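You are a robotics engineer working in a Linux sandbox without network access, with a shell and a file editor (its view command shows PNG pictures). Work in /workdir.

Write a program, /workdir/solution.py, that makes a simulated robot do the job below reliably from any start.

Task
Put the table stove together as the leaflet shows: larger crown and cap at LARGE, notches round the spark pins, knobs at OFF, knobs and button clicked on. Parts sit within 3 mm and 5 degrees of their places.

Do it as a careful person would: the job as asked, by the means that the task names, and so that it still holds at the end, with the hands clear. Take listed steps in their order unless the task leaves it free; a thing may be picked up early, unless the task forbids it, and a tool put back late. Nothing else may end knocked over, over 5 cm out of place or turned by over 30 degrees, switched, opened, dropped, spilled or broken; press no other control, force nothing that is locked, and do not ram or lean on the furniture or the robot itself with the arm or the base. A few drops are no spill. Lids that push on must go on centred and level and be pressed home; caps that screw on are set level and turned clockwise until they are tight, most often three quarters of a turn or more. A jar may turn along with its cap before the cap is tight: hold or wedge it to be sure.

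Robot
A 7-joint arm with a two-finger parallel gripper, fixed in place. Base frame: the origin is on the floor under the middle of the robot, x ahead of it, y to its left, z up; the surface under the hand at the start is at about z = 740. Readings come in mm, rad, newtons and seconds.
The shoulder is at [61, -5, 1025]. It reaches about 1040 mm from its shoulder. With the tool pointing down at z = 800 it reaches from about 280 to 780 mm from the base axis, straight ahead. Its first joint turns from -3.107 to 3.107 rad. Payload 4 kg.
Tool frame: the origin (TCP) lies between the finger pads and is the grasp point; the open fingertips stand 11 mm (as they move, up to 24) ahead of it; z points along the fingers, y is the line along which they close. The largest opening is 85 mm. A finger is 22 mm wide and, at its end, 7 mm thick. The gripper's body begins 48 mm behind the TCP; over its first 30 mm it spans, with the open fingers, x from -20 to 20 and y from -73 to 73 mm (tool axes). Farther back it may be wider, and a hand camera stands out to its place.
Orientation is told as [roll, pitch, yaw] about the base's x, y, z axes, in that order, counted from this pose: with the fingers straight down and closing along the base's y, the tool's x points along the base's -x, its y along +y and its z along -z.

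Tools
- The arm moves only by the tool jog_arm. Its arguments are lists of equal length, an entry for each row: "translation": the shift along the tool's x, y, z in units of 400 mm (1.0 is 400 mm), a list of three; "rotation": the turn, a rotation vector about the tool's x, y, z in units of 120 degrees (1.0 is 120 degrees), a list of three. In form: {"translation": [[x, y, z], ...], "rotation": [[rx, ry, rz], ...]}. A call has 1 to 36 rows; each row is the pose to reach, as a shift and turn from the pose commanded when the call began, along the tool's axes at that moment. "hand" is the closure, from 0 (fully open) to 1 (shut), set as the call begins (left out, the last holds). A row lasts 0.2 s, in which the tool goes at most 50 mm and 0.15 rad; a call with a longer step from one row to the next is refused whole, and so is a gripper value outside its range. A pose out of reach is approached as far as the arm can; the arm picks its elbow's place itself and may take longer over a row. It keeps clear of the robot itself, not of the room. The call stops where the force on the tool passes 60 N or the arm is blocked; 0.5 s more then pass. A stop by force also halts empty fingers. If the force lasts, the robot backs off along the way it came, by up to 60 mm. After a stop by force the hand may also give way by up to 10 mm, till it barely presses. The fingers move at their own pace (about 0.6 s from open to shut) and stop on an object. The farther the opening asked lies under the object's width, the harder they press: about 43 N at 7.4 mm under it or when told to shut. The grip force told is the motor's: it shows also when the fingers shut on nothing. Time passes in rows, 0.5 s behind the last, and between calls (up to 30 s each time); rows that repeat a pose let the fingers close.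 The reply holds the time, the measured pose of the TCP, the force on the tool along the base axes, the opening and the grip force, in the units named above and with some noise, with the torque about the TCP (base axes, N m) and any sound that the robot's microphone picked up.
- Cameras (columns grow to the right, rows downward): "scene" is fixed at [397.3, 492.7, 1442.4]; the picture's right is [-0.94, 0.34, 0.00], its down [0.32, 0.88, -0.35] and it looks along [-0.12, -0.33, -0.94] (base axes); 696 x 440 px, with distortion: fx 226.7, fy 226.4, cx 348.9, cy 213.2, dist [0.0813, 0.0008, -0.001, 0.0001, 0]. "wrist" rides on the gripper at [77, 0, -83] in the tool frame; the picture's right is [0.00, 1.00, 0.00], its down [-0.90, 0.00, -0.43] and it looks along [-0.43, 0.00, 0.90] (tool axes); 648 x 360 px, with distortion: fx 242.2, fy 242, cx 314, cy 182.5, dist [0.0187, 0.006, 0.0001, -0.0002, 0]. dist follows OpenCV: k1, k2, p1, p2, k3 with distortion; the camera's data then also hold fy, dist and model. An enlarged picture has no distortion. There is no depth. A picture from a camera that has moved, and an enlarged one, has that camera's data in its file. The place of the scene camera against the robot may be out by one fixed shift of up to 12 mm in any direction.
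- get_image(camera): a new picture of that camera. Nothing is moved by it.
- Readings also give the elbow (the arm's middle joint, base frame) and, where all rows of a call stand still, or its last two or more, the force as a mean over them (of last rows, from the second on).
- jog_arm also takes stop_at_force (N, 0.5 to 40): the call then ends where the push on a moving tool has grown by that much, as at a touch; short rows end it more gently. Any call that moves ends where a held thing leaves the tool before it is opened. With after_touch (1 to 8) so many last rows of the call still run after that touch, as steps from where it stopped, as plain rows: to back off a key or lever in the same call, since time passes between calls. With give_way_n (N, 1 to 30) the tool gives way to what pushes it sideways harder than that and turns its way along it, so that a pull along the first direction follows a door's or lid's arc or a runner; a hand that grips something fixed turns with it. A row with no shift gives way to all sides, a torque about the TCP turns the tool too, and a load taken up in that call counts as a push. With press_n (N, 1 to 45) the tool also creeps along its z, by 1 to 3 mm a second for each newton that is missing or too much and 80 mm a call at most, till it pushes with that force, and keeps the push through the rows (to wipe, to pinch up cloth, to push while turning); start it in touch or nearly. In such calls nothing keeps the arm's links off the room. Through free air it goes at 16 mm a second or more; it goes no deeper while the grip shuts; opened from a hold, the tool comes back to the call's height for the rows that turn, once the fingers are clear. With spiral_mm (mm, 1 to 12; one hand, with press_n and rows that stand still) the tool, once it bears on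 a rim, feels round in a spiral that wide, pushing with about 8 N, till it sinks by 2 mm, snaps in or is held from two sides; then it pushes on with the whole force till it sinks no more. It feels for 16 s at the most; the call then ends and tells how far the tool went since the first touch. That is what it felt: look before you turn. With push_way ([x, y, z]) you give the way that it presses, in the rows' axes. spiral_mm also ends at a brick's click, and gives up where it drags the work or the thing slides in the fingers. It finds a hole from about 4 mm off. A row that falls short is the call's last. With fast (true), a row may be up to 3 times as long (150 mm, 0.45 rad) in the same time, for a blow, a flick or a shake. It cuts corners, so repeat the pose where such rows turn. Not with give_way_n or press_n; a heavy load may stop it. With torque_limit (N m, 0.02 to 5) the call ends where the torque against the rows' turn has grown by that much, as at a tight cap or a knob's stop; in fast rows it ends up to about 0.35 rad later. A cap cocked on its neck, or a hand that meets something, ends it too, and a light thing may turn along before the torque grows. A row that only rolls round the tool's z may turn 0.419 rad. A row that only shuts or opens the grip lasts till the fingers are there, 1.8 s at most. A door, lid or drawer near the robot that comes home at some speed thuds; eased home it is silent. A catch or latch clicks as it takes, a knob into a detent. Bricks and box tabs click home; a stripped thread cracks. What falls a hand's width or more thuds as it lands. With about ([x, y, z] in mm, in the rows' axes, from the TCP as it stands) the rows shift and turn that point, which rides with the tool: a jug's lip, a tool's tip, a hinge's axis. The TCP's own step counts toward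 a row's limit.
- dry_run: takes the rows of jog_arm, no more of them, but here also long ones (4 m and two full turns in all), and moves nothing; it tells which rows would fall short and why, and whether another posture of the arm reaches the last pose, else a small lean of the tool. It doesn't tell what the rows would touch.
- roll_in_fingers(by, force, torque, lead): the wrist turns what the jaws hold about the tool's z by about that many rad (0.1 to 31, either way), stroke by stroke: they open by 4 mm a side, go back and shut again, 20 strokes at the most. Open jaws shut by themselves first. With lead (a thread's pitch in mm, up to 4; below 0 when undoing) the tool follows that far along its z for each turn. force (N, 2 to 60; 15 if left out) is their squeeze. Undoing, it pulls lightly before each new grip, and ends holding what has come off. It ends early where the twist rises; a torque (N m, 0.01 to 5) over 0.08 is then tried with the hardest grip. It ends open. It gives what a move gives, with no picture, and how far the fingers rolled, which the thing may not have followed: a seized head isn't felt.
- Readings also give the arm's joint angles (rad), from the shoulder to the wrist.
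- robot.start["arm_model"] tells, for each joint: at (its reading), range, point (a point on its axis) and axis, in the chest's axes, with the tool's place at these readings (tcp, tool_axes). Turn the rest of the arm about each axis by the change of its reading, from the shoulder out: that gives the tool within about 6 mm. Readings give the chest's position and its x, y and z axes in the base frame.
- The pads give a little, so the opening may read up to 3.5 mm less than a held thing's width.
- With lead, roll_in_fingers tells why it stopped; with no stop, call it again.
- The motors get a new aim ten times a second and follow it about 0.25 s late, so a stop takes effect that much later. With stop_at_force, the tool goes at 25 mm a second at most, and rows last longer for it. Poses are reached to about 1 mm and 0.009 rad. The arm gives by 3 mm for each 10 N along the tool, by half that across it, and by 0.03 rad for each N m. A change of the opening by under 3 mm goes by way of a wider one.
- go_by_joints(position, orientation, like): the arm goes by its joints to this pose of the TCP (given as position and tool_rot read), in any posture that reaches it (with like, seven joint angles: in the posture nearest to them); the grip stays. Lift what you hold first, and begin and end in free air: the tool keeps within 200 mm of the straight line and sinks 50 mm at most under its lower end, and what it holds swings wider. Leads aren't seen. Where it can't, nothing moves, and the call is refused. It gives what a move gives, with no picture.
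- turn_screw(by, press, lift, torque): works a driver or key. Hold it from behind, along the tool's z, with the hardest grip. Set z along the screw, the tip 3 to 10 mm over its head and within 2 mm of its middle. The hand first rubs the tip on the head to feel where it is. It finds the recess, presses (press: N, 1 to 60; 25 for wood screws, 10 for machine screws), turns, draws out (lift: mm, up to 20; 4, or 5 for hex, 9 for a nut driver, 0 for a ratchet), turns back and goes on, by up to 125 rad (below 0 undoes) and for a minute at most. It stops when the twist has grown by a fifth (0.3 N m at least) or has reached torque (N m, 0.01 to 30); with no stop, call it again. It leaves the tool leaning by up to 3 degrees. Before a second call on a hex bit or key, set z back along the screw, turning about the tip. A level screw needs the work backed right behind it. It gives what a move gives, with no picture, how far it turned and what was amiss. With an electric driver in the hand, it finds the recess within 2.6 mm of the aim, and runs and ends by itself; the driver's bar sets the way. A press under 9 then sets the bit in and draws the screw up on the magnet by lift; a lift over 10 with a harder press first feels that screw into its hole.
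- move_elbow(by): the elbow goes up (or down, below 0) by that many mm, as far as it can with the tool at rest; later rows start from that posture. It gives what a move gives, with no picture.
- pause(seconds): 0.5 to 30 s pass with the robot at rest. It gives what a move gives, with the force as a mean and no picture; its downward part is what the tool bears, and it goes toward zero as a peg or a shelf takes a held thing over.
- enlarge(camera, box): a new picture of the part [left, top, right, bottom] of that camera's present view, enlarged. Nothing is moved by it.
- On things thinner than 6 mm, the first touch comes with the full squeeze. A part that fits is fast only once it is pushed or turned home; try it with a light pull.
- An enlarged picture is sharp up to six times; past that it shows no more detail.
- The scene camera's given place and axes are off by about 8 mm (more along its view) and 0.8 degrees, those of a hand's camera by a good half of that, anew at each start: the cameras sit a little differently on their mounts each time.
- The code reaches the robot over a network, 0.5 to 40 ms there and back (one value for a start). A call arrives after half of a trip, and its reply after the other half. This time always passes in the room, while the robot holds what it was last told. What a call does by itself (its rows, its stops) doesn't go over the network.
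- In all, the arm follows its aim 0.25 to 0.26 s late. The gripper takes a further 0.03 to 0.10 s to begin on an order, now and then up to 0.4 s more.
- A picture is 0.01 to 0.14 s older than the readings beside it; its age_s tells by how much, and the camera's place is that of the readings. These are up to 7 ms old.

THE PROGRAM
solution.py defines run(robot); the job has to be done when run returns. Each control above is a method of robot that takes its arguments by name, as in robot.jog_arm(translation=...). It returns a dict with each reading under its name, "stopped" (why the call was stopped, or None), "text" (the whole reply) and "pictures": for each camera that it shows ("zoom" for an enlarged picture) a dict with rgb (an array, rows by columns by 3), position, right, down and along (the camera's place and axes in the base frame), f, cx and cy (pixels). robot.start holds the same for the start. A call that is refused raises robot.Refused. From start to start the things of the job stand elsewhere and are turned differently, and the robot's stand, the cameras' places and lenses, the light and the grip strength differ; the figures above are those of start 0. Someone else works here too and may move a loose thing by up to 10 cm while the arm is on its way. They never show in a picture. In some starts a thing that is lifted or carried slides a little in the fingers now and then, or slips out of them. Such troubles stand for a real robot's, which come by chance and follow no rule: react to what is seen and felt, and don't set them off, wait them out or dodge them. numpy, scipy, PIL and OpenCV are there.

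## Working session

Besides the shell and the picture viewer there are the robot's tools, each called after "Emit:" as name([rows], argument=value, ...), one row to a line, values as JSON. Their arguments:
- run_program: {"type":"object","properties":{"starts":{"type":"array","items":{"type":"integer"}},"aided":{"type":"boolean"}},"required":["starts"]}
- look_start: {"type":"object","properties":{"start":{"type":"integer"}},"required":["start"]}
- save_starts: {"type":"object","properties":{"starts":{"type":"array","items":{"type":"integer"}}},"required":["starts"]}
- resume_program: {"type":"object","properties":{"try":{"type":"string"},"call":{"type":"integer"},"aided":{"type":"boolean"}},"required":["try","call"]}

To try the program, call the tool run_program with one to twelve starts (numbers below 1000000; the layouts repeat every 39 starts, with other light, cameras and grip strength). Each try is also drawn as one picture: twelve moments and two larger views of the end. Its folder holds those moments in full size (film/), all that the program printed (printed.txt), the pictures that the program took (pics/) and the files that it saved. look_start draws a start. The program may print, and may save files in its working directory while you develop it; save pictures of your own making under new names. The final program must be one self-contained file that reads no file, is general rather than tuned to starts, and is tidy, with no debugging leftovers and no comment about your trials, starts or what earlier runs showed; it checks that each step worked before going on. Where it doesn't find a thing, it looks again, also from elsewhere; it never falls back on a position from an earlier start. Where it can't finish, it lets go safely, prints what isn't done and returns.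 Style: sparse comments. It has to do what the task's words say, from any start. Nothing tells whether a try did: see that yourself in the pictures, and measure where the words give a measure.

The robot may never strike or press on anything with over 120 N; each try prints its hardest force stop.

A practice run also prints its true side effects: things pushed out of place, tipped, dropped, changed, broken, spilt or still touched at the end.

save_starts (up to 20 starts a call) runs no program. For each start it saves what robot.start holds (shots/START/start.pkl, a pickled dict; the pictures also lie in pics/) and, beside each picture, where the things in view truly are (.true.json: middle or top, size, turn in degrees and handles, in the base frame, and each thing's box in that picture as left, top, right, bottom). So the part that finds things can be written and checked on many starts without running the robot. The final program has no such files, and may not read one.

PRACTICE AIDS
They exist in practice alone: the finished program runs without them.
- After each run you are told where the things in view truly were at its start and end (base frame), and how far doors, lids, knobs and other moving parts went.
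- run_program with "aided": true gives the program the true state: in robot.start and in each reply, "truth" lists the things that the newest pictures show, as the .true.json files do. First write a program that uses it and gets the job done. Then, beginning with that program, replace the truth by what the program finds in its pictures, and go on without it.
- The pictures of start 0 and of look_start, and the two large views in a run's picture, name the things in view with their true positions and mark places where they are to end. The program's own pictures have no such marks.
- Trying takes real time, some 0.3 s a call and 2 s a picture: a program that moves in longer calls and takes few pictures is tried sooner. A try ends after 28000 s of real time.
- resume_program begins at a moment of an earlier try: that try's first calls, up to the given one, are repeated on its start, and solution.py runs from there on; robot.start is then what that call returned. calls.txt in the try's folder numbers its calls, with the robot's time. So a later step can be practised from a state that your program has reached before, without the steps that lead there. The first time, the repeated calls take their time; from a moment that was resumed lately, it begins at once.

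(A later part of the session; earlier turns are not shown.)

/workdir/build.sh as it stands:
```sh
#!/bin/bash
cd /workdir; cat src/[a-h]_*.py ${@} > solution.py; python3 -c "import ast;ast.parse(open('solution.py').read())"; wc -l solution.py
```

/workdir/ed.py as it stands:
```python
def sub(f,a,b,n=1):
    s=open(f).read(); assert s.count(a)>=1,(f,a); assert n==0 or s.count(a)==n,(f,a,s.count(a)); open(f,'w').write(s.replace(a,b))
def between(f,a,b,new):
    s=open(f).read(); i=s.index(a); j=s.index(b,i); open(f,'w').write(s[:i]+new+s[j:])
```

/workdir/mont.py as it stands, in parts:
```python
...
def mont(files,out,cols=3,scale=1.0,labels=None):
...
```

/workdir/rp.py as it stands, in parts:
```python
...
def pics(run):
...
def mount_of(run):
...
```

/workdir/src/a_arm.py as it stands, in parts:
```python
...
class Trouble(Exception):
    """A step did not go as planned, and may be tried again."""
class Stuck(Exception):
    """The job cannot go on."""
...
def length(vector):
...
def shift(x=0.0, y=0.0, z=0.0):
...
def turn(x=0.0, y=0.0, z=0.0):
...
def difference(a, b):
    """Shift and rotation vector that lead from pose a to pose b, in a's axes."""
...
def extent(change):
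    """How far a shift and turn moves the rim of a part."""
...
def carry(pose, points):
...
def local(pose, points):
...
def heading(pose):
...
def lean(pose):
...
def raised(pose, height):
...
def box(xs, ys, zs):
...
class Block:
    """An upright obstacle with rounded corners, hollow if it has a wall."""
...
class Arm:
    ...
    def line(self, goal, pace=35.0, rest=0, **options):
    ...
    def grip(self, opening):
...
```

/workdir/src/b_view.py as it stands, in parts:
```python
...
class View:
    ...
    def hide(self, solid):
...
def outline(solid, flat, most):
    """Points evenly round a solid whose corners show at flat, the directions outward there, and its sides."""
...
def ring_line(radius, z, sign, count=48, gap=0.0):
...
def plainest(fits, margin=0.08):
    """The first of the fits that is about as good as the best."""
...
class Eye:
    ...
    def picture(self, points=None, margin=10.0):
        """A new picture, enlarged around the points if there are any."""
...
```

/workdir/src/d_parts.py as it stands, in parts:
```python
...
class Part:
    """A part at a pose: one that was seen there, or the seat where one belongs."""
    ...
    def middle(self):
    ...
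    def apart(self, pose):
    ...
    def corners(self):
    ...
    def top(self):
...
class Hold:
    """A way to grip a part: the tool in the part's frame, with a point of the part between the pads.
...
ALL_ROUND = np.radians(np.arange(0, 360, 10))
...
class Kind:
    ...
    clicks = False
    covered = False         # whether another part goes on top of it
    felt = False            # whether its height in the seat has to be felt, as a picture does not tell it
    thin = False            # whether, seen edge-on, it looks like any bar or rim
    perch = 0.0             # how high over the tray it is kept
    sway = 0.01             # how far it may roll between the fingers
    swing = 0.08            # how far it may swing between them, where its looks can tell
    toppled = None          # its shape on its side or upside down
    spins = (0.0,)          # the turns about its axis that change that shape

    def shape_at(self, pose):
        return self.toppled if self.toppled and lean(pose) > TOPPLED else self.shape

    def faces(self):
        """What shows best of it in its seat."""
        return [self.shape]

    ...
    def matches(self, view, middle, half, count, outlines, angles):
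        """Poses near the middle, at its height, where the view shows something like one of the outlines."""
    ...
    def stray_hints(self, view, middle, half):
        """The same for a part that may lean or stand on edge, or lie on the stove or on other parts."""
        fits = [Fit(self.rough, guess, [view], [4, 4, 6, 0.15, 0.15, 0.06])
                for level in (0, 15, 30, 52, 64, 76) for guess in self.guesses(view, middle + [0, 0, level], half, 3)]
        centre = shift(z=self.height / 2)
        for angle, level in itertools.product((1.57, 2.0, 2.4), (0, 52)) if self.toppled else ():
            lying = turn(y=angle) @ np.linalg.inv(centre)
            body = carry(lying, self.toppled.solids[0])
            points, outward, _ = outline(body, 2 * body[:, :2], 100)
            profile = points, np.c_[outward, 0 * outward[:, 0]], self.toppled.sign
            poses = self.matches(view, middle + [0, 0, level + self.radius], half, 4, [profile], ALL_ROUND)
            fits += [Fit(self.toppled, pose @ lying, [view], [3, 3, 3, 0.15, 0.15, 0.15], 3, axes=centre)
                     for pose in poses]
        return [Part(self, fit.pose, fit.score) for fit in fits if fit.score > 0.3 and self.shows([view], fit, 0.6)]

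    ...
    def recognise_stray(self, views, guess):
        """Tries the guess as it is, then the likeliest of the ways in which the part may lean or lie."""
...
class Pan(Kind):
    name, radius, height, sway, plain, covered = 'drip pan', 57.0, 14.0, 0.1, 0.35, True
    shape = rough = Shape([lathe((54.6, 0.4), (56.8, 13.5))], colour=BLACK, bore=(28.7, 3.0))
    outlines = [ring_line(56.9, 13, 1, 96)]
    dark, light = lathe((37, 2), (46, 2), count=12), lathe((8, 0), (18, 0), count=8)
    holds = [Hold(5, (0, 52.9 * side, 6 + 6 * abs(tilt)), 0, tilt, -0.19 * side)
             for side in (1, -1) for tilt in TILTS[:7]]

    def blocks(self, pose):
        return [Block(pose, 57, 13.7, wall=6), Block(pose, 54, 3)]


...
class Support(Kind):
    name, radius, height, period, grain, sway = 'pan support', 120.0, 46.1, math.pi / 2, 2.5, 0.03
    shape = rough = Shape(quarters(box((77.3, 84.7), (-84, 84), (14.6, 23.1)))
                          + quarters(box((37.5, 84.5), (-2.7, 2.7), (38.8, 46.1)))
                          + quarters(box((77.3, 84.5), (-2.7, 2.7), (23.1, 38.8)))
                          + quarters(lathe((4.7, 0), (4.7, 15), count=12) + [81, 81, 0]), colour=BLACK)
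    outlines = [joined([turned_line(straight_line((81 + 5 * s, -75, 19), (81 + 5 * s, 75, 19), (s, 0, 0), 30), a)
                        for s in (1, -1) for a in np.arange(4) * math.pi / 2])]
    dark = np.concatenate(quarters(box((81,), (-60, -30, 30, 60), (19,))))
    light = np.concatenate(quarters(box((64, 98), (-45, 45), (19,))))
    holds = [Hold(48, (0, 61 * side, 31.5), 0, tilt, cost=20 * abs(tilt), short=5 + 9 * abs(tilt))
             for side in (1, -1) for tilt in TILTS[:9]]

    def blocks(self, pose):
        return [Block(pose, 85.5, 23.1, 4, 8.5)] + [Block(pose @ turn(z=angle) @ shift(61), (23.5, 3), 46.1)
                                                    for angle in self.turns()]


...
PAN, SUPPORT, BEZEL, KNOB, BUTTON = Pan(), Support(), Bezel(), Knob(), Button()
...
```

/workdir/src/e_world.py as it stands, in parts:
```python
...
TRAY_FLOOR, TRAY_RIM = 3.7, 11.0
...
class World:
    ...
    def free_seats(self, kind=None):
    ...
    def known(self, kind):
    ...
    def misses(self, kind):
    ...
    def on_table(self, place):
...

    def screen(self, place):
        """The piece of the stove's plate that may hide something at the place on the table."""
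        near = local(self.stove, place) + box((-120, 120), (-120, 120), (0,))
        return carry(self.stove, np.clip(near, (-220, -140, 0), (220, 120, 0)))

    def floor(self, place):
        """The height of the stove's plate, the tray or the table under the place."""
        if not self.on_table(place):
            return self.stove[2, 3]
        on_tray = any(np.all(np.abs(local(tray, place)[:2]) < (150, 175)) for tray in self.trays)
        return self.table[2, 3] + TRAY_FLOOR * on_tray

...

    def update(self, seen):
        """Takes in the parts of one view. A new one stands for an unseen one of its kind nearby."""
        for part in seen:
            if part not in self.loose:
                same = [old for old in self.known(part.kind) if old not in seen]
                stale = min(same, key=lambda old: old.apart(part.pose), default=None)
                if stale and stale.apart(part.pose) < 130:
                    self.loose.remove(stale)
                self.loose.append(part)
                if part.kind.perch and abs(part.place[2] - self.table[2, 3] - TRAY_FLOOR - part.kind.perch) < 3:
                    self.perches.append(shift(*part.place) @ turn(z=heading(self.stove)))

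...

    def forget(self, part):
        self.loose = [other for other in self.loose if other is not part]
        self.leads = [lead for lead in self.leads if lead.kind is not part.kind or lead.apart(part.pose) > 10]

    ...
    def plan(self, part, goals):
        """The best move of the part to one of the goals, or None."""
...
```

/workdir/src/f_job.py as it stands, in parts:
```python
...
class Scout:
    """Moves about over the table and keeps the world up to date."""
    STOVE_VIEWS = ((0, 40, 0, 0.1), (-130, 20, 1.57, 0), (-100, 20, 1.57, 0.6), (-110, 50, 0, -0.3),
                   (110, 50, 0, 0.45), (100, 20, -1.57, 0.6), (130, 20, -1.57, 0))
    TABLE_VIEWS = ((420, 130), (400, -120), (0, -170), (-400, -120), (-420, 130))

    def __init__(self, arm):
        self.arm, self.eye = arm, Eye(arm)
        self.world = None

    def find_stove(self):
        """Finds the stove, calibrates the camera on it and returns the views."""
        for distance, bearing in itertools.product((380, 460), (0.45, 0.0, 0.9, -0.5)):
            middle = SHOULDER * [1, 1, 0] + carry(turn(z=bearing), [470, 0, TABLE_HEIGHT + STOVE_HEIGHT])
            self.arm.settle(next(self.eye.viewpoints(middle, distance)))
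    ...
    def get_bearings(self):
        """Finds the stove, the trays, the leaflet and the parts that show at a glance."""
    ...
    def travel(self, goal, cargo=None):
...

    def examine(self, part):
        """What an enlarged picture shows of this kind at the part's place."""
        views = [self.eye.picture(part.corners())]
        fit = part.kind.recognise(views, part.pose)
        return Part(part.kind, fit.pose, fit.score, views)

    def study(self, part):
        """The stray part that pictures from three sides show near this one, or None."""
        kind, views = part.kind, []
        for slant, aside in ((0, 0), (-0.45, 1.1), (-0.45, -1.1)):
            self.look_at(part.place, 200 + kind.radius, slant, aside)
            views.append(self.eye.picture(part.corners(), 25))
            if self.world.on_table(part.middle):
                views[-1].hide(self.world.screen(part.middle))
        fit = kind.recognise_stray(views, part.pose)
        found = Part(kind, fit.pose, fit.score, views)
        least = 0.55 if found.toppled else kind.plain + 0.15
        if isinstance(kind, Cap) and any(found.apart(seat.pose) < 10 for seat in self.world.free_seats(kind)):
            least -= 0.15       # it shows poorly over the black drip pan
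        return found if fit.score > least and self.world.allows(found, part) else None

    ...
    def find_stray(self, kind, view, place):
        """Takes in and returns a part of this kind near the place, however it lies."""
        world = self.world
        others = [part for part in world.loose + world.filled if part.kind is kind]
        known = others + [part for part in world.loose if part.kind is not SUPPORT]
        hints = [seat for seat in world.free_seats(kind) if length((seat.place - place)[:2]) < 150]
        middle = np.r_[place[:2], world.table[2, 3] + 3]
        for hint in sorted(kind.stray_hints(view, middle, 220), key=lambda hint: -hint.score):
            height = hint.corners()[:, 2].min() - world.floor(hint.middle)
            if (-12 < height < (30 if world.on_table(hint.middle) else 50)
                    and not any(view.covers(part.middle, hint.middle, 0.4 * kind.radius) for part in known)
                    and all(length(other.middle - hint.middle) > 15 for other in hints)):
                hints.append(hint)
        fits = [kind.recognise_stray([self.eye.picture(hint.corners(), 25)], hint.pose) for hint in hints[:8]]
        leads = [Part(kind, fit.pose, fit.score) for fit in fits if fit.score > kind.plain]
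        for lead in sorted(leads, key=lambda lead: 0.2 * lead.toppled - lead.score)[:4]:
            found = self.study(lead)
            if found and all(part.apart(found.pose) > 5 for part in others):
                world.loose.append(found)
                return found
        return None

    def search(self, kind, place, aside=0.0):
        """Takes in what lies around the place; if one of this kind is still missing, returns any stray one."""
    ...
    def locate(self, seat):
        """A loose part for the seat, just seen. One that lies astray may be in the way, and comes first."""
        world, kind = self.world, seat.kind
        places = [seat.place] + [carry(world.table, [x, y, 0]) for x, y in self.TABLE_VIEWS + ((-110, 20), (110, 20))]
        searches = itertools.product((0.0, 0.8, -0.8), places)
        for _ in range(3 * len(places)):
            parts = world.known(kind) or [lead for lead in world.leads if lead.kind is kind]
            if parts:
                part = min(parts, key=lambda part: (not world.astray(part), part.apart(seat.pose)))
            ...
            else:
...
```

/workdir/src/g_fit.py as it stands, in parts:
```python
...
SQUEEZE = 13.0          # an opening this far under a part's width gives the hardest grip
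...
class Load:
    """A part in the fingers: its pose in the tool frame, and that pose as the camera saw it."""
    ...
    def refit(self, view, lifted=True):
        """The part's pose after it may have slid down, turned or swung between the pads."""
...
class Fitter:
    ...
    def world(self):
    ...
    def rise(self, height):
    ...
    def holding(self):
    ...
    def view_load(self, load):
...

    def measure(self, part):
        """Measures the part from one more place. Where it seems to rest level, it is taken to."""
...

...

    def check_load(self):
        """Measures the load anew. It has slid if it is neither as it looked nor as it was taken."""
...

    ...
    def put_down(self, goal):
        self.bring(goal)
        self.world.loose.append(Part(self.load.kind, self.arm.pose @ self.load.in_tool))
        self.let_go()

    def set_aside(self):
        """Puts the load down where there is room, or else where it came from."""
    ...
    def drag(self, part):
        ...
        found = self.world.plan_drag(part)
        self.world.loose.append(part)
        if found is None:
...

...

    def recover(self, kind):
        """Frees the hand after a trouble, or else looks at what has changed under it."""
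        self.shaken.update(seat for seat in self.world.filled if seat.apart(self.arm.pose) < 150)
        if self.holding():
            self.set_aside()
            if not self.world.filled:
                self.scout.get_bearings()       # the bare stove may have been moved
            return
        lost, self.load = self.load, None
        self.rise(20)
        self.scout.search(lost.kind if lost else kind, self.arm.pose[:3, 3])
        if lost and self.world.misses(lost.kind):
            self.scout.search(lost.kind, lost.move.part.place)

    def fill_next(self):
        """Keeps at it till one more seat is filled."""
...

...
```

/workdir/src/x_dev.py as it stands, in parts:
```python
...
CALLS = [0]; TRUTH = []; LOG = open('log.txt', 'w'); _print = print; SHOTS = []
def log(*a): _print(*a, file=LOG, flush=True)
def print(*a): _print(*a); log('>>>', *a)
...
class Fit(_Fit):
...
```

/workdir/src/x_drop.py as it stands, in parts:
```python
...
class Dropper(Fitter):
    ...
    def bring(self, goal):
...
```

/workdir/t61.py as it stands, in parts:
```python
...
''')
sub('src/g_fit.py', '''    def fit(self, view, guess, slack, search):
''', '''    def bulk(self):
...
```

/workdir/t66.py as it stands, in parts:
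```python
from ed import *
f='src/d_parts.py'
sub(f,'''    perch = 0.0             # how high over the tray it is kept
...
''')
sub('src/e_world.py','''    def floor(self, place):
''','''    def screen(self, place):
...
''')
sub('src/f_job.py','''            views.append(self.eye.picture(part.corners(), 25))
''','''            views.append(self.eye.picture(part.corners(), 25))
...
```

View /workdir/v/m.png

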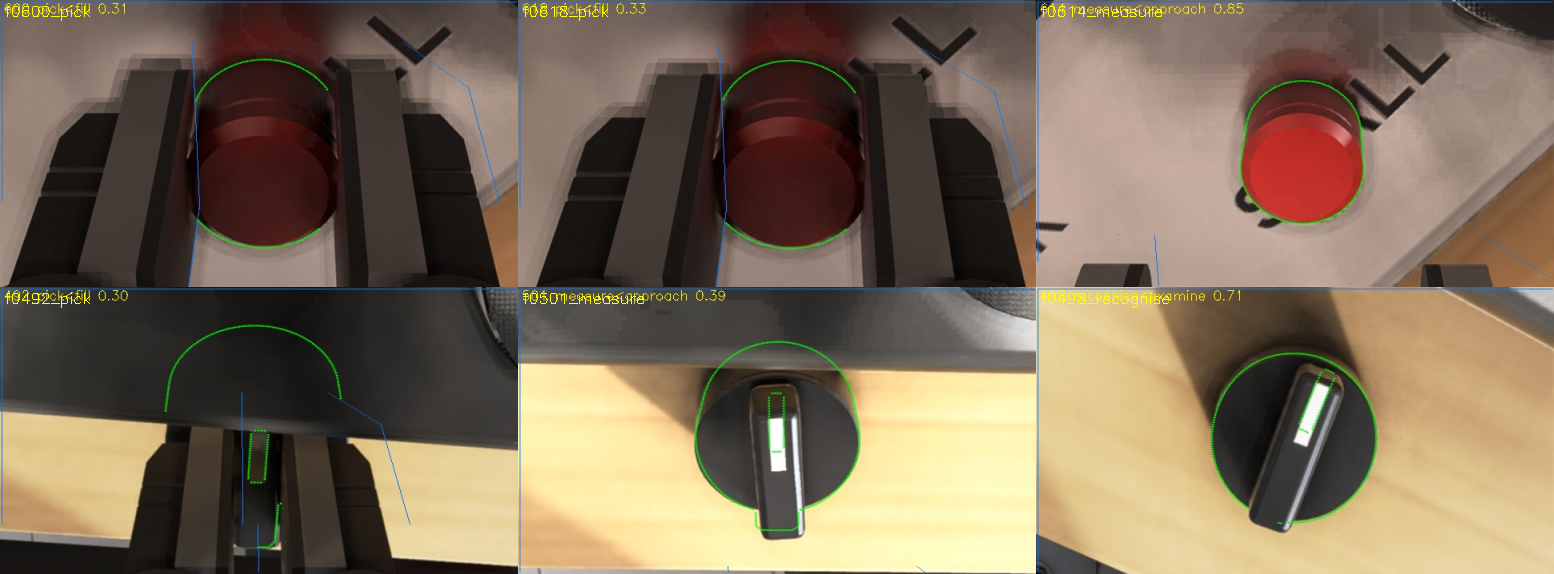

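```bash
cd /workdir; cat > t69.py <<'EOF'
from ed import *
f='src/e_world.py'
between(f,'    def update(self, seen):','    def forget(self, part):','''    def note(self, part):
        """Takes in a loose part, in place of any of its kind that was known at its place."""
        self.loose = [old for old in self.loose if old.kind is not part.kind or old.apart(part.pose) > 8] + [part]

    def update(self, seen):
        """Takes in the parts of one view. A new one stands for an unseen one of its kind nearby."""
        for part in [part for part in seen if part not in self.loose]:
            same = [old for old in self.known(part.kind) if old not in seen]
            stale = min(same, key=lambda old: old.apart(part.pose), default=None)
            if stale and stale.apart(part.pose) < 130:
                self.loose.remove(stale)
            self.note(part)
            if part.kind.perch and abs(part.place[2] - self.table[2, 3] - TRAY_FLOOR - part.kind.perch) < 3:
                self.perches.append(shift(*part.place) @ turn(z=heading(self.stove)))

    def unseat(self, seat):
        """Takes the part in the seat for a loose one."""
        self.filled = [other for other in self.filled if other is not seat]
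        self.note(Part(seat.kind, seat.pose))

''')
between(f,'    def screen(self, place):','    def floor(self, place):','''    def screen(self, part):
        """The piece of the stove's plate that may hide some of the part, if that lies low beside it."""
        if not self.on_table(part.middle) or part.top()[2, 3] > self.stove[2, 3] + 7:
            return None
        near = local(self.stove, part.middle) + box((-120, 120), (-120, 120), (0,))
        return carry(self.stove, np.clip(near, (-220, -140, 0), (220, 120, 0)))

''')
f='src/f_job.py'
sub(f,'''    def examine(self, part):
        """What an enlarged picture shows of this kind at the part's place."""
        views = [self.eye.picture(part.corners())]
''','''    def close_up(self, part, margin=10.0):
        view, screen = self.eye.picture(part.corners(), margin), self.world.screen(part)
        if screen is not None:
            view.hide(screen)
        return view

    def examine(self, part):
        """What an enlarged picture shows of this kind at the part's place."""
        views = [self.close_up(part)]
''')
sub(f,'''            views.append(self.eye.picture(part.corners(), 25))
            if self.world.on_table(part.middle):
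                views[-1].hide(self.world.screen(part.middle))
''','''            views.append(self.close_up(part, 25))
''')
sub(f,'world.loose.append(found)','world.note(found)',2)
f='src/g_fit.py'
between(f,'    def measure(self, part):','    def check_load(self):','''    def snag(self, move, reason):
        """The trouble at a part, which is to be gripped otherwise the next time."""
        self.world.snags.append(move.source)
        return Trouble(f'the {move.part.kind.name} {reason}')

    def measure(self, part):
        """Measures the part from one more place, as level if it is nearly so; returns whether it is still there."""
        kind, view = part.kind, self.scout.close_up(part)
        spin = 0.05 * bool(kind.period)
        free = Fit(part.shape, part.pose, [*part.views, view], [2, 2, 4, 0.05, 0.05, spin], 2.5)
        fits = [free if part.toppled else Fit(kind.shape, free.pose, [view], [1, 1, 0, 0, 0, spin], 1.5)]
        for rest in {self.world.floor(part.place) + perch for perch in (0, kind.perch)}:
            if abs(free.pose[2, 3] - rest) < 3 and not part.toppled:
                level = shift(*Part(kind, free.pose).middle[:2], rest) @ turn(z=heading(free.pose))
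                rank = 0 if lean(free.pose) < 2.5 / kind.radius else len(fits)
                fits.insert(rank, Fit(kind.shape, level, [view], [2, 2, 0.2, 0, 0, spin], 2))
        fit = plainest(fits, 0.15)
        if fit.score >= kind.plain:
            part.pose = fit.pose
        return fit.score >= kind.plain

    def approach(self, move):
        """Goes over the part and returns the move, planned anew if the part lies otherwise than it seemed."""
        part = move.part
        for _ in range(3):
            seemed = part.pose
            self.arm.grip(move.opening)
            self.scout.travel(raised(move.source, 50))
            if not self.measure(part):
                raise self.snag(move, 'is not where it was seen')
            if extent(difference(seemed, part.pose)) < 4.5:
                move.source = part.pose @ np.linalg.inv(seemed) @ move.source
                return move
            move = self.world.plan(part, move.goals)
            if move is None:
                break
        raise Trouble(f'the {part.kind.name} does not lie as it seemed')

    def pick(self, move):
        move = self.approach(move)
        arm, part, kind = self.arm, move.part, move.part.kind
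        arm.line(raised(move.source, 45), rest=1)
        arm.line(move.source, pace=5, stop_at_force=4)
        if arm.pose[2, 3] > move.source[2, 3] + 2.5:
            raise self.snag(move, 'has something in the way')
        arm.grip(move.hold.width - SQUEEZE)
        load = Load(move, np.linalg.inv(arm.pose) @ part.pose)
        view = self.view_load(load)
        fit = load.fit(view, load.in_tool, [0.5, 2, 0.3, kind.sway, 0.005, 0.05 * bool(kind.period)], 3)
        if abs(arm.opening - load.width) > 2.5 or fit.score < 0.15:
            arm.grip(move.opening)
            raise self.snag(move, 'is not between the fingers')
        load.in_tool, load.seen, load.swell = fit.in_tool, fit.in_tool, fit.swell
        load.seen = load.refit(view, lifted=False).in_tool
        self.load = load
        self.world.forget(part)

''')
sub(f,'self.world.loose.append(Part(self.load.kind, self.arm.pose @ self.load.in_tool))','self.world.note(Part(self.load.kind, self.arm.pose @ self.load.in_tool))')
sub(f,'self.world.loose.append(part)','self.world.note(part)')
between(f,'    def recover(self, kind):','    def fill_next(self):','''    def recover(self, kind):
        """Frees the hand after a trouble, and looks at what has changed under it."""
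        place, load = self.arm.pose[:3, 3], self.load
        self.shaken.update(seat for seat in self.world.filled if seat.apart(self.arm.pose) < 150)
        if self.holding():
            self.set_aside()
            if not self.world.filled:
                self.scout.get_bearings()       # the bare stove may have been moved
        self.load = None
        self.rise(20)
        self.scout.search(load.kind if load else kind, place)
        if load and self.world.misses(load.kind):
            self.scout.search(load.kind, load.move.part.place)

''')
f='src/d_parts.py'
between(f,'        for angle, level in itertools.product((1.57','        return [Part(self, fit.pose, fit.score) for fit in fits if fit.score > 0.3','''        for angle, level in itertools.product(self.slopes, (0, 52)):
            lying = turn(y=angle) @ np.linalg.inv(centre)
            shape = self.shape_at(lying)
            body = carry(lying, shape.solids[0])
            points, outward, _ = outline(body, 2 * body[:, :2], 100)
            profile = points, np.c_[outward, 0 * outward[:, 0]], shape.sign
            poses = self.matches(view, middle + [0, 0, level - body[:, 2].min()], half, 4, [profile], ALL_ROUND)
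            fits += [Fit(shape, pose @ lying, [view], [3, 3, 3, 0.15, 0.15, 0.15], 3, axes=centre) for pose in poses]
''')
sub(f,'''    spins = (0.0,) ''','''    slopes = (1.57, 2.0, 2.4)   # the leans at which it is looked for when it lies astray
    spins = (0.0,) ''')
sub(f,'''    outlines = [ring_line(56.9, 13, 1, 96)]
''','''    outlines, slopes = [ring_line(56.9, 13, 1, 96)], (0.45, 0.8)
''')
sub(f,'''    name, radius, height, period, grain, sway = 'pan support', 120.0, 46.1, math.pi / 2, 2.5, 0.03
''','''    name, radius, height, period, grain, sway, slopes = 'pan support', 120.0, 46.1, math.pi / 2, 2.5, 0.03, ()
''')
EOF
python3 t69.py; grep -n 'loose.append' src/[a-h]*.py; cat > t70.py <<'EOF'
from rp import *
import time
np.set_printoptions(precision=1,suppress=True)
run='042_start168'
P=pics(run); m=mount_of(run); st=np.load(f'runs/{run}/mount.npy')[6:].reshape(4,4)
true=np.array([238,-23,-8.])
for c in sorted(P):
    if 78<c<165 and 'wrist' in P[c]:
        v=view(P[c],0,m); t=time.time()
        e=local(st,v.eye)
        if length((e-true)[:2])>330: continue
        hs=sorted(PAN.stray_hints(v,carry(st,[e[0],e[1],-51]),220),key=lambda h:-h.score)
        print(c,e.round(),round(time.time()-t,1),[(int(length(local(st,h.middle)-true)),round(math.degrees(lean(h.pose))),round(h.score,2)) for h in hs[:6]])
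EOF
python3 t70.py
```

```text
81 [ 68.  44. 308.] 1.3 [(351, 4, 0.68), (347, 6, 0.55), (355, 9, 0.48), (339, 2, 0.39), (360, 14, 0.36), (343, 24, 0.32)]
84 [ 459. -115.  261.] 1.3 []
86 [114.  50. 311.] 1.3 [(352, 0, 0.8), (352, 3, 0.68), (340, 4, 0.48)]
90 [423. 133. 261.] 1.3 []
93 [ 404. -120.  261.] 1.3 [(16, 10, 0.35), (4, 16, 0.34)]
96 [-31. -49. 232.] 1.3 []
105 [116.  49. 310.] 1.3 [(353, 8, 0.58), (341, 3, 0.52), (340, 5, 0.49), (11, 6, 0.31)]
108 [108.  24. 313.] 1.3 []
111 [421. 135. 262.] 1.3 [(42, 8, 0.33), (27, 6, 0.33)]
113 [ 401. -115.  262.] 1.3 [(9, 38, 0.47), (10, 47, 0.4), (7, 9, 0.33)]
124 [ 105. -227.  235.] 1.3 []
133 [109.  25. 314.] 1.3 [(40, 9, 0.31), (17, 22, 0.3)]
144 [113.  21. 313.] 1.3 [(349, 3, 0.86), (353, 8, 0.71), (336, 5, 0.67), (338, 22, 0.43)]
147 [425. 129. 260.] 1.3 []
149 [ 402. -121.  262.] 1.3 []
160 [114.  20. 312.] 1.3 [(349, 3, 0.84), (342, 5, 0.77), (349, 10, 0.55), (338, 22, 0.46), (14, 7, 0.3), (4, 47, 0.3)]
```

```bash
cd /workdir; cat > t71.py <<'EOF'
from rp import *
P=pics('042_start168')
os.system('python3 mont.py v/m.png 3 0.9 '+' '.join(P[c] for c in (81,84,93,108,113,124)))
EOF
python3 t71.py
```

```text
(no output)
```

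View /workdir/v/m.png

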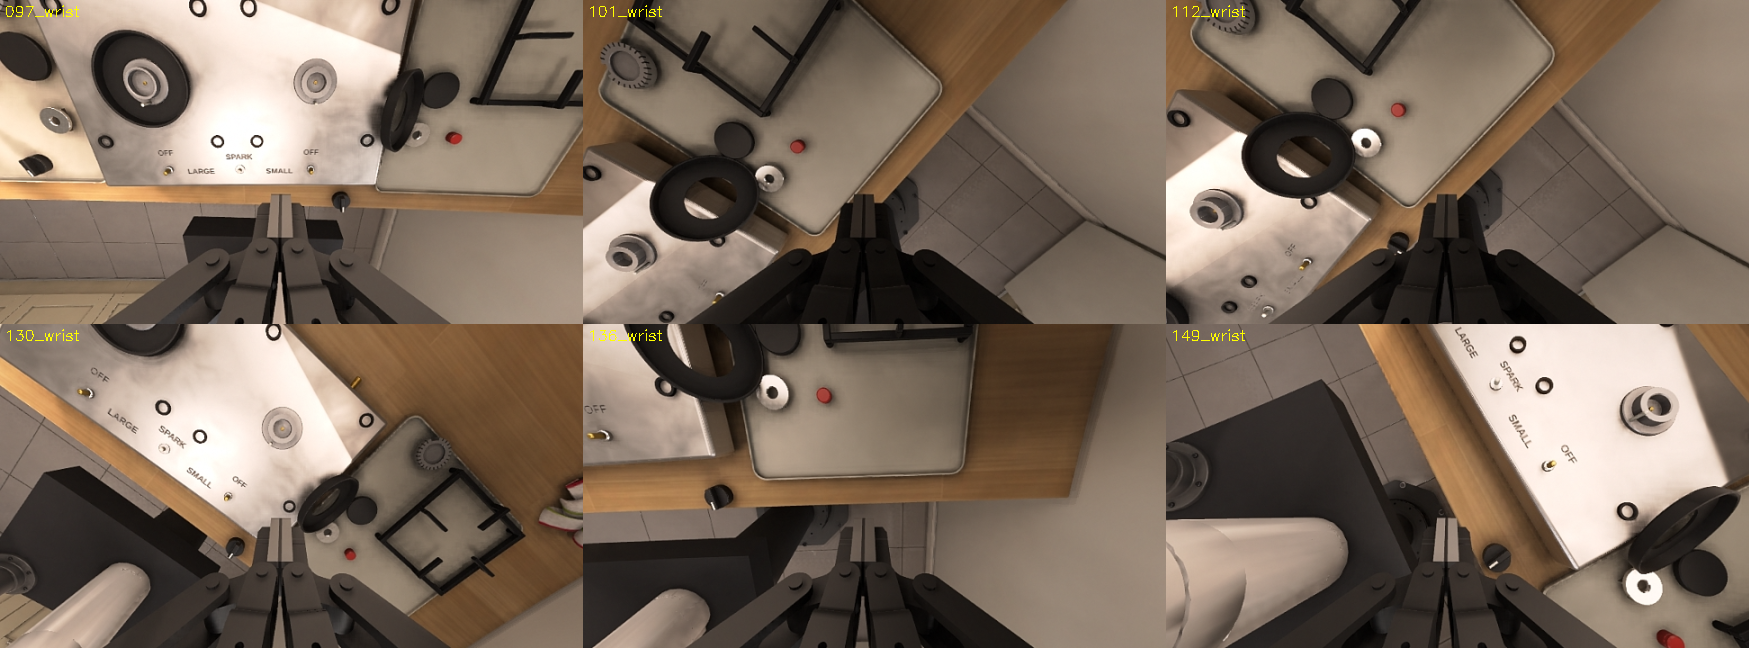

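```bash
cd /workdir; cat > t72.py <<'EOF'
from ed import *
f='src/f_job.py'
sub(f,'''    TABLE_VIEWS = ((420, 130), (400, -120), (0, -170), (-400, -120), (-420, 130))
''','''    TABLE_VIEWS = ((420, 130), (400, -120), (0, -170), (-400, -120), (-420, 130))
    STRAY_VIEWS = ((110, 20), (240, 20), (220, -140), (-110, 20), (-240, 20), (-220, -140))
''')
sub(f,'''        places = [seat.place] + [carry(world.table, [x, y, 0]) for x, y in self.TABLE_VIEWS + ((-110, 20), (110, 20))]
''','''        places = [carry(world.table, [x, y, 0]) for x, y in self.TABLE_VIEWS + self.STRAY_VIEWS]
        places = sorted(places + [seat.place], key=lambda place: length((place - seat.place)[:2]))
''')
sub(f,'''kind.recognise_stray([self.eye.picture(hint.corners(), 25)], hint.pose)''','''kind.recognise_stray([self.close_up(hint, 25)], hint.pose)''')
EOF
python3 t72.py; cat > src/x_edge.py <<'EOF'


import random
def truth_of(kind, place):
    ts = [t for t in TRUTH if 'size' in t and t['name'].split()[-1] == kind.name.split()[-1]]
    return min(ts, key=lambda t: length(place[:2] - t['centre'][:2]), default=None)
class Edger(Fitter):
    def topple(self, seat):
        world, kind = self.world, seat.kind
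        part = self.scout.locate(seat)
        saved = kind.holds
        h = Hold(40.5, (0, 0, 0.5), 0, -0.25, on_pad=(0, 2))
        leaning = random.uniform(1.15, 1.42)
        h.release = Hold(40.5, (0, 0, 22 + random.uniform(0, 3)), 0, leaning - 0.25, on_pad=(0, 2))
        kind.holds = [h]
        try:
            for _ in range(30):
                u = random.uniform
                d = 20.3 * math.cos(leaning) + 3
                wall = random.choice(('left', 'right', 'left', 'right', 'front'))
                x, y = dict(left=(-220 - d, u(-120, 60)), right=(220 + d, u(-120, 60)), front=(u(-200, 200), -140 - d))[wall]
                toward = dict(left=(1, 0), right=(-1, 0), front=(0, 1))[wall]
                place = carry(world.table, [x, y, 0])
                goals = [shift(*place) @ turn(z=heading(world.stove) + k * math.pi / 2) for k in range(4)]
                goals = [g for g in goals if (g @ h.release.tool)[:3, 2] @ (world.stove[:3, :2] @ toward) > 0.5]
                blocks = world.blocks
                world.blocks = lambda without=None: [b for b in blocks(without) if tuple(b.half) != (221, 131)] + [Block(world.stove @ shift(0, -10), (215, 125), 0, 2)]
                move = world.plan(part, goals)
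                del world.blocks
                if move: break
            else: log('>>> no topple'); return
            self.pick(move)
        finally: kind.holds = saved
        self.bring(self.load.goal)
        self.arm.grip(self.load.move.opening); self.load = None
        self.arm.line(self.arm.aim @ shift(z=-25)); self.rise(45)
        self.scout.search(kind, place)
        t = truth_of(kind, place)
        if t: log('>>> TOPPLE', kind.name, wall, round(math.degrees(leaning)), (round(x), round(y)), 'to', local(world.stove, t['centre']).round(), 'tilt', t['tilt'], 'call', CALLS[0])
    def fill_next(self):
        world = self.world
        if not world.filled:
            random.seed(int(abs(self.arm.joints.sum()) * 1e4) + 1)
            world.seats.sort(key=lambda seat: seat.kind is not BEZEL)
        seat = world.free_seats()[0]
        if seat.kind is not BEZEL: raise Stuck('done')
        try: self.topple(seat)
        except Trouble as t: log('>>> topple failed', t); self.recover(seat.kind)
        super().fill_next()
        log('>>> filled', seat.kind.name, CALLS[0])
Fitter = Edger
EOF
./build.sh src/x_dev.py src/x_edge.py
```

```text
2119 solution.py
```

Emit:
run_program(starts=[160,161,162,165], aided=true)

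```text
start 160: the program ran to its end; ended at 258 s after 165 calls; force stops 0; side effects: none; picture: runs/043_start160/film.png
truly, at the start (base frame, mm): table stove middle [410.0, 80.0, 780.0], turned -90.0 degrees; drip pan middle [304.0, 475.0, 751.0], turned 91.0 degrees; large notched crown middle [636.0, 385.0, 750.0], turned 154.0 degrees; large flame cap middle [443.0, 377.0, 750.0], turned -90.0 degrees; square pan support middle [491.0, 527.0, 767.0], turned -90.0 degrees; knob bezel middle [355.0, 370.0, 753.0], turned -90.0 degrees; drip pan middle [311.0, -390.0, 751.0], turned -90.0 degrees; small notched crown middle [626.0, -177.0, 750.0], turned -34.0 degrees; small flame cap middle [447.0, -194.0, 750.0], turned 138.0 degrees; square pan support middle [491.0, -367.0, 767.0], turned -90.0 degrees; knob bezel middle [355.0, -210.0, 753.0], turned -90.0 degrees; pointer knob middle [293.0, 378.0, 756.0], turned -67.0 degrees; pointer knob middle [299.0, -219.0, 756.0], turned 118.0 degrees; spark button middle [380.0, -297.0, 751.0], turned -137.0 degrees; large burner tray middle [415.0, 475.0, 745.0], turned -90.0 degrees; stove leaflet middle [760.0, 110.0, 873.0], turned -86.0 degrees
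truly, at the end (base frame, mm): table stove middle [410.0, 80.0, 780.0], turned -90.0 degrees; drip pan middle [304.0, 475.0, 751.0], turned 91.0 degrees; large notched crown middle [636.0, 385.0, 750.0], turned 154.0 degrees; large flame cap middle [443.0, 377.0, 750.0], turned -90.0 degrees; square pan support middle [491.0, 527.0, 767.0], turned -90.0 degrees; knob bezel middle [303.0, 191.0, 797.0], turned -50.0 degrees; drip pan middle [311.0, -390.0, 751.0], turned -90.0 degrees; small notched crown middle [626.0, -177.0, 750.0], turned -34.0 degrees; small flame cap middle [447.0, -194.0, 750.0], turned 138.0 degrees; square pan support middle [491.0, -366.0, 767.0], turned -90.0 degrees; knob bezel middle [303.0, -30.0, 797.0], turned -100.0 degrees; pointer knob middle [293.0, 378.0, 756.0], turned -67.0 degrees; pointer knob middle [299.0, -219.0, 756.0], turned 118.0 degrees; spark button middle [380.0, -297.0, 751.0], turned -137.0 degrees; small burner tray middle [415.0, -315.0, 745.0], turned -90.0 degrees; stove leaflet middle [760.0, 110.0, 873.0], turned -86.0 degrees
Stopped: done. Not in place: drip pan, drip pan, large crown, small crown, large cap, small cap, pan support, pan support, knob, knob, spark button.

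start 161: the program ran to its end; ended at 440 s after 277 calls; force stops 0; side effects: none; picture: runs/043_start161/film.png
truly, at the start (base frame, mm): table stove middle [465.0, 28.0, 780.0], turned -92.0 degrees; drip pan middle [369.0, 512.0, 751.0], turned -17.0 degrees; large notched crown middle [711.0, 348.0, 750.0], turned -96.0 degrees; large flame cap middle [493.0, 327.0, 750.0], turned -90.0 degrees; square pan support middle [541.0, 477.0, 767.0], turned -90.0 degrees; knob bezel middle [405.0, 320.0, 753.0], turned -90.0 degrees; drip pan middle [361.0, -440.0, 751.0], turned -90.0 degrees; small notched crown middle [680.0, -254.0, 750.0], turned 173.0 degrees; small flame cap middle [508.0, -247.0, 750.0], turned 163.0 degrees; square pan support middle [547.0, -408.0, 767.0], turned 92.0 degrees; knob bezel middle [405.0, -260.0, 753.0], turned -90.0 degrees; pointer knob middle [351.0, 393.0, 756.0], turned -21.0 degrees; pointer knob middle [331.0, -241.0, 756.0], turned 42.0 degrees; spark button middle [433.0, -348.0, 751.0], turned 50.0 degrees; large burner tray middle [465.0, 425.0, 745.0], turned -90.0 degrees
truly, at the end (base frame, mm): table stove middle [465.0, 28.0, 780.0], turned -92.0 degrees; drip pan middle [369.0, 512.0, 751.0], turned -17.0 degrees; large notched crown middle [711.0, 348.0, 750.0], turned -96.0 degrees; square pan support middle [541.0, 477.0, 767.0], turned -90.0 degrees; knob bezel middle [362.0, 141.0, 797.0], turned -138.0 degrees; drip pan middle [361.0, -440.0, 751.0], turned -90.0 degrees; small notched crown middle [680.0, -254.0, 750.0], turned 173.0 degrees; small flame cap middle [360.0, -320.0, 750.0], turned -155.0 degrees; square pan support middle [551.0, -414.0, 767.0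], turned 90.0 degrees; knob bezel middle [355.0, -78.0, 797.0], turned -25.0 degrees; pointer knob middle [351.0, 393.0, 756.0], turned -21.0 degrees; pointer knob middle [331.0, -241.0, 756.0], turned 42.0 degrees; spark button middle [433.0, -348.0, 751.0], turned 50.0 degrees; small burner tray middle [465.0, -365.0, 745.0], turned -90.0 degrees; stove leaflet middle [793.0, 12.0, 873.0], turned -98.0 degrees
Stopped: done. Not in place: drip pan, drip pan, large crown, small crown, large cap, small cap, pan support, pan support, knob, knob, spark button.

start 162: the program ran to its end; ended at 426 s after 264 calls; force stops 0; side effects: none; picture: runs/043_start162/film.png
truly, at the start (base frame, mm): table stove middle [410.0, 382.0, 780.0], turned -45.0 degrees; drip pan middle [8.0, 644.0, 751.0], turned -45.0 degrees; large notched crown middle [350.0, 766.0, 750.0], turned 15.0 degrees; large flame cap middle [172.0, 643.0, 750.0], turned -155.0 degrees; square pan support middle [99.0, 821.0, 766.0], turned -34.0 degrees; knob bezel middle [166.0, 548.0, 753.0], turned -45.0 degrees; drip pan middle [672.0, -21.0, 751.0], turned -45.0 degrees; small notched crown middle [771.0, 335.0, 750.0], turned -44.0 degrees; small flame cap middle [680.0, 242.0, 750.0], turned 124.0 degrees; square pan support middle [783.0, 123.0, 767.0], turned -45.0 degrees; knob bezel middle [576.0, 138.0, 753.0], turned -45.0 degrees; pointer knob middle [76.0, 530.0, 756.0], turned -133.0 degrees; pointer knob middle [528.0, 90.0, 756.0], turned -15.0 degrees; spark button middle [569.0, 51.0, 751.0], turned 84.0 degrees; small burner tray middle [693.0, 106.0, 745.0], turned -45.0 degrees
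truly, at the end (base frame, mm): table stove middle [410.0, 382.0, 780.0], turned -45.0 degrees; drip pan middle [8.0, 644.0, 751.0], turned -45.0 degrees; large notched crown middle [350.0, 766.0, 750.0], turned 15.0 degrees; large flame cap middle [146.0, 633.0, 750.0], turned -96.0 degrees; square pan support middle [98.0, 821.0, 766.0], turned -34.0 degrees; knob bezel middle [257.0, 384.0, 797.0], turned 68.0 degrees; drip pan middle [672.0, -21.0, 751.0], turned -45.0 degrees; small notched crown middle [771.0, 335.0, 750.0], turned -44.0 degrees; small flame cap middle [680.0, 242.0, 750.0], turned 124.0 degrees; square pan support middle [783.0, 123.0, 767.0], turned -45.0 degrees; knob bezel middle [411.0, 228.0, 797.0], turned -37.0 degrees; pointer knob middle [76.0, 530.0, 756.0], turned -133.0 degrees; pointer knob middle [528.0, 90.0, 756.0], turned -15.0 degrees; spark button middle [569.0, 51.0, 751.0], turned 84.0 degrees; small burner tray middle [693.0, 106.0, 745.0], turned -45.0 degrees
Trying again: the knob bezel is not between the fingers.
Stopped: done. Not in place: drip pan, drip pan, large crown, small crown, large cap, small cap, pan support, pan support, knob, knob, spark button.

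start 165: the program ran to its end; ended at 637 s after 376 calls; force stops 0; side effects: none; picture: runs/043_start165/film.png
truly, at the start (base frame, mm): table stove middle [395.0, 433.0, 780.0], turned -46.0 degrees; drip pan middle [17.0, 629.0, 751.0], turned -117.0 degrees; large notched crown middle [290.0, 718.0, 754.0], turned 62.0 degrees; large flame cap middle [188.0, 651.0, 750.0], turned -45.0 degrees; square pan support middle [85.0, 816.0, 766.0], turned 41.0 degrees; knob bezel middle [131.0, 583.0, 753.0], turned -45.0 degrees; drip pan middle [637.0, 15.0, 751.0], turned -45.0 degrees; small notched crown middle [653.0, 289.0, 754.0], turned -127.0 degrees; small flame cap middle [641.0, 173.0, 750.0], turned -42.0 degrees; square pan support middle [808.0, 124.0, 766.0], turned -140.0 degrees; knob bezel middle [541.0, 173.0, 753.0], turned -45.0 degrees; pointer knob middle [144.0, 387.0, 752.0], turned 76.0 degrees; pointer knob middle [497.0, 87.0, 756.0], turned -42.0 degrees; spark button middle [561.0, 56.0, 751.0], turned -10.0 degrees; small burner tray middle [658.0, 141.0, 745.0], turned -45.0 degrees
truly, at the end (base frame, mm): table stove middle [395.0, 433.0, 780.0], turned -46.0 degrees; drip pan middle [17.0, 629.0, 751.0], turned -117.0 degrees; large notched crown middle [290.0, 718.0, 754.0], turned 62.0 degrees; large flame cap middle [188.0, 651.0, 750.0], turned -45.0 degrees; square pan support middle [85.0, 816.0, 766.0], turned 41.0 degrees; knob bezel middle [393.0, 279.0, 797.0], turned 120.0 degrees; drip pan middle [637.0, 15.0, 751.0], turned -45.0 degrees; small notched crown middle [653.0, 289.0, 754.0], turned -127.0 degrees; small flame cap middle [641.0, 173.0, 750.0], turned -42.0 degrees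; square pan support middle [808.0, 124.0, 766.0], turned -140.0 degrees; knob bezel middle [242.0, 438.0, 797.0], turned 79.0 degrees; pointer knob middle [144.0, 387.0, 752.0], turned 76.0 degrees; pointer knob middle [497.0, 87.0, 756.0], turned -42.0 degrees; spark button middle [561.0, 56.0, 751.0], turned -10.0 degrees; small burner tray middle [658.0, 141.0, 745.0], turned -45.0 degrees
Stopped: done. Not in place: drip pan, drip pan, large crown, small crown, large cap, small cap, pan support, pan support, knob, knob, spark button.
```

```bash
cd /workdir; for r in runs/043_*; do echo $r; grep -E '>>>|cpu' $r/log.txt | cut -c1-130 | uniq -c | head -40; done
```

```text
runs/043_start160
      1 >>> search knob bezel stray
      1 >>> TOPPLE knob bezel left 69 (-230, 8) to [-229.    9.  -36.] tilt 69 call 73
      1 >>> search knob bezel stray
      1 >>> put down leaning 18 call 118
      1 >>> filled knob bezel 143
      1 >>> no topple
      1 >>> filled knob bezel 164
      1 >>> Stopped: done. Not in place: drip pan, drip pan, large crown, small crown, large cap, small cap, pan support, pan support, kno
      1 cpu 53.895877167 calls 165
runs/043_start161
      1 >>> search knob bezel stray
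      1 >>> TOPPLE knob bezel left 73 (-229, -1) to [-229.   -2.  -36.] tilt 70 call 83
      1 >>> put down leaning 25 call 107
      1 >>> filled knob bezel 133
      1 >>> search knob bezel stray
      1 >>> TOPPLE knob bezel right 69 (230, 55) to [229.  57. -36.] tilt 75 call 191
      1 >>> put down leaning 17 call 215
      1 >>> put down leaning 0 call 249
      1 >>> search knob bezel level
      1 >>> filled knob bezel 276
      1 >>> Stopped: done. Not in place: drip pan, drip pan, large crown, small crown, large cap, small cap, pan support, pan support, kno
      1 cpu 90.057355712 calls 277
runs/043_start162
      1 >>> search knob bezel stray
      1 >>> TOPPLE knob bezel right 72 (229, -114) to [ 232. -112.  -36.] tilt 66 call 87
      1 >>> Trying again: the knob bezel is not between the fingers.
      1 >>> search knob bezel level
      1 >>> put down leaning 17 call 132
      1 >>> put down leaning 0 call 157
      1 >>> filled knob bezel 178
      1 >>> search knob bezel stray
      1 >>> TOPPLE knob bezel right 68 (230, -32) to [231. -34. -36.] tilt 65 call 212
      1 >>> put down leaning 18 call 236
      1 >>> untwist 239
      1 >>> filled knob bezel 263
      1 >>> Stopped: done. Not in place: drip pan, drip pan, large crown, small crown, large cap, small cap, pan support, pan support, kno
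      1 cpu 73.427926718 calls 264
runs/043_start165
      1 >>> search knob bezel misses
      1 >>> TOPPLE knob bezel right 78 (227, -94) to [228. -93. -35.] tilt 73 call 111
      1 >>> filled knob bezel 130
      6 >>> search knob bezel misses
      1 >>> search knob bezel stray
      1 >>> topple failed the knob bezel slipped out of the fingers
      1 >>> search knob bezel stray
      1 >>> put down leaning 17 call 348
      1 >>> filled knob bezel 375
      1 >>> Stopped: done. Not in place: drip pan, drip pan, large crown, small crown, large cap, small cap, pan support, pan support, kno
      1 cpu 191.925440833 calls 376
```

```bash
cd /workdir && ls && wc -l src/*.py && cat build.sh && ls old runs | tail -60
```

```text
ba1.py
base.py
build.sh
data.py
dev.py
dr.py
e1.py
e2.py
ed.py
kin.py
lg.sh
lint.py
mont.py
old
pics
rp.py
runs
shots
sl.py
solution.py
src
start0
t1.py
t10.py
t11.py
t12.py
t13.py
t14.py
t15.py
t16.py
t17.py
t18.py
t19.py
t2.py
t20.py
t21.py
t22.py
t23.py
t24.py
t25.py
t26.py
t27.py
t28.py
t29.py
t3.py
t30.py
t31.py
t32.py
t33.py
t34.py
t35.py
t36.py
t37.py
t38.py
t39.py
t4.py
t40.py
t41.py
t42.py
t43.py
t44.py
t45.py
t46.py
t47.py
t48.py
t49.py
t5.py
t50.py
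t51.py
t52.py
t53.py
t54.py
t55.py
t56.py
t57.py
t58.py
t59.py
t6.py
t60.py
t61.py
t62.py
t63.py
t64.py
t65.py
t66.py
t67.py
t68.py
t69.py
t7.py
t70.py
t71.py
t72.py
t8.py
t9.py
tab2.py
v
vis0.py
   331 src/a_arm.py
   330 src/b_view.py
    74 src/c_stove.py
   392 src/d_parts.py
   270 src/e_world.py
   228 src/f_job.py
   371 src/g_fit.py
    21 src/x_cock.py
    53 src/x_collect.py
    72 src/x_dev.py
    17 src/x_drag.py
    38 src/x_drop.py
    51 src/x_edge.py
    20 src/x_exp.py
    16 src/x_log.py
    52 src/x_topple.py
  2336 total
#!/bin/bash
cd /workdir; cat src/[a-h]_*.py ${@} > solution.py; python3 -c "import ast;ast.parse(open('solution.py').read())"; wc -l solution.py
035_start134
035_start135
035_start136
035_start137
035_start138
035_start139
035_start140
035_start141
036_start142
036_start143
036_start144
036_start145
036_start146
036_start147
036_start148
036_start149
036_start150
036_start151
036_start152
036_start153
037_start149
037_start151
038_start144
038_start149
038_start150
038_start151
039_start144
039_start147
039_start149
039_start150
039_start151
039_start152
040_start154
040_start155
040_start156
040_start157
040_start158
040_start159
040_start160
040_start161
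040_start162
040_start163
040_start164
040_start165
041_start160
041_start163
041_start166
041_start167
042_start168
042_start169
042_start170
042_start171
042_start172
042_start173
042_start174
042_start175
043_start160
043_start161
043_start162
043_start165
```

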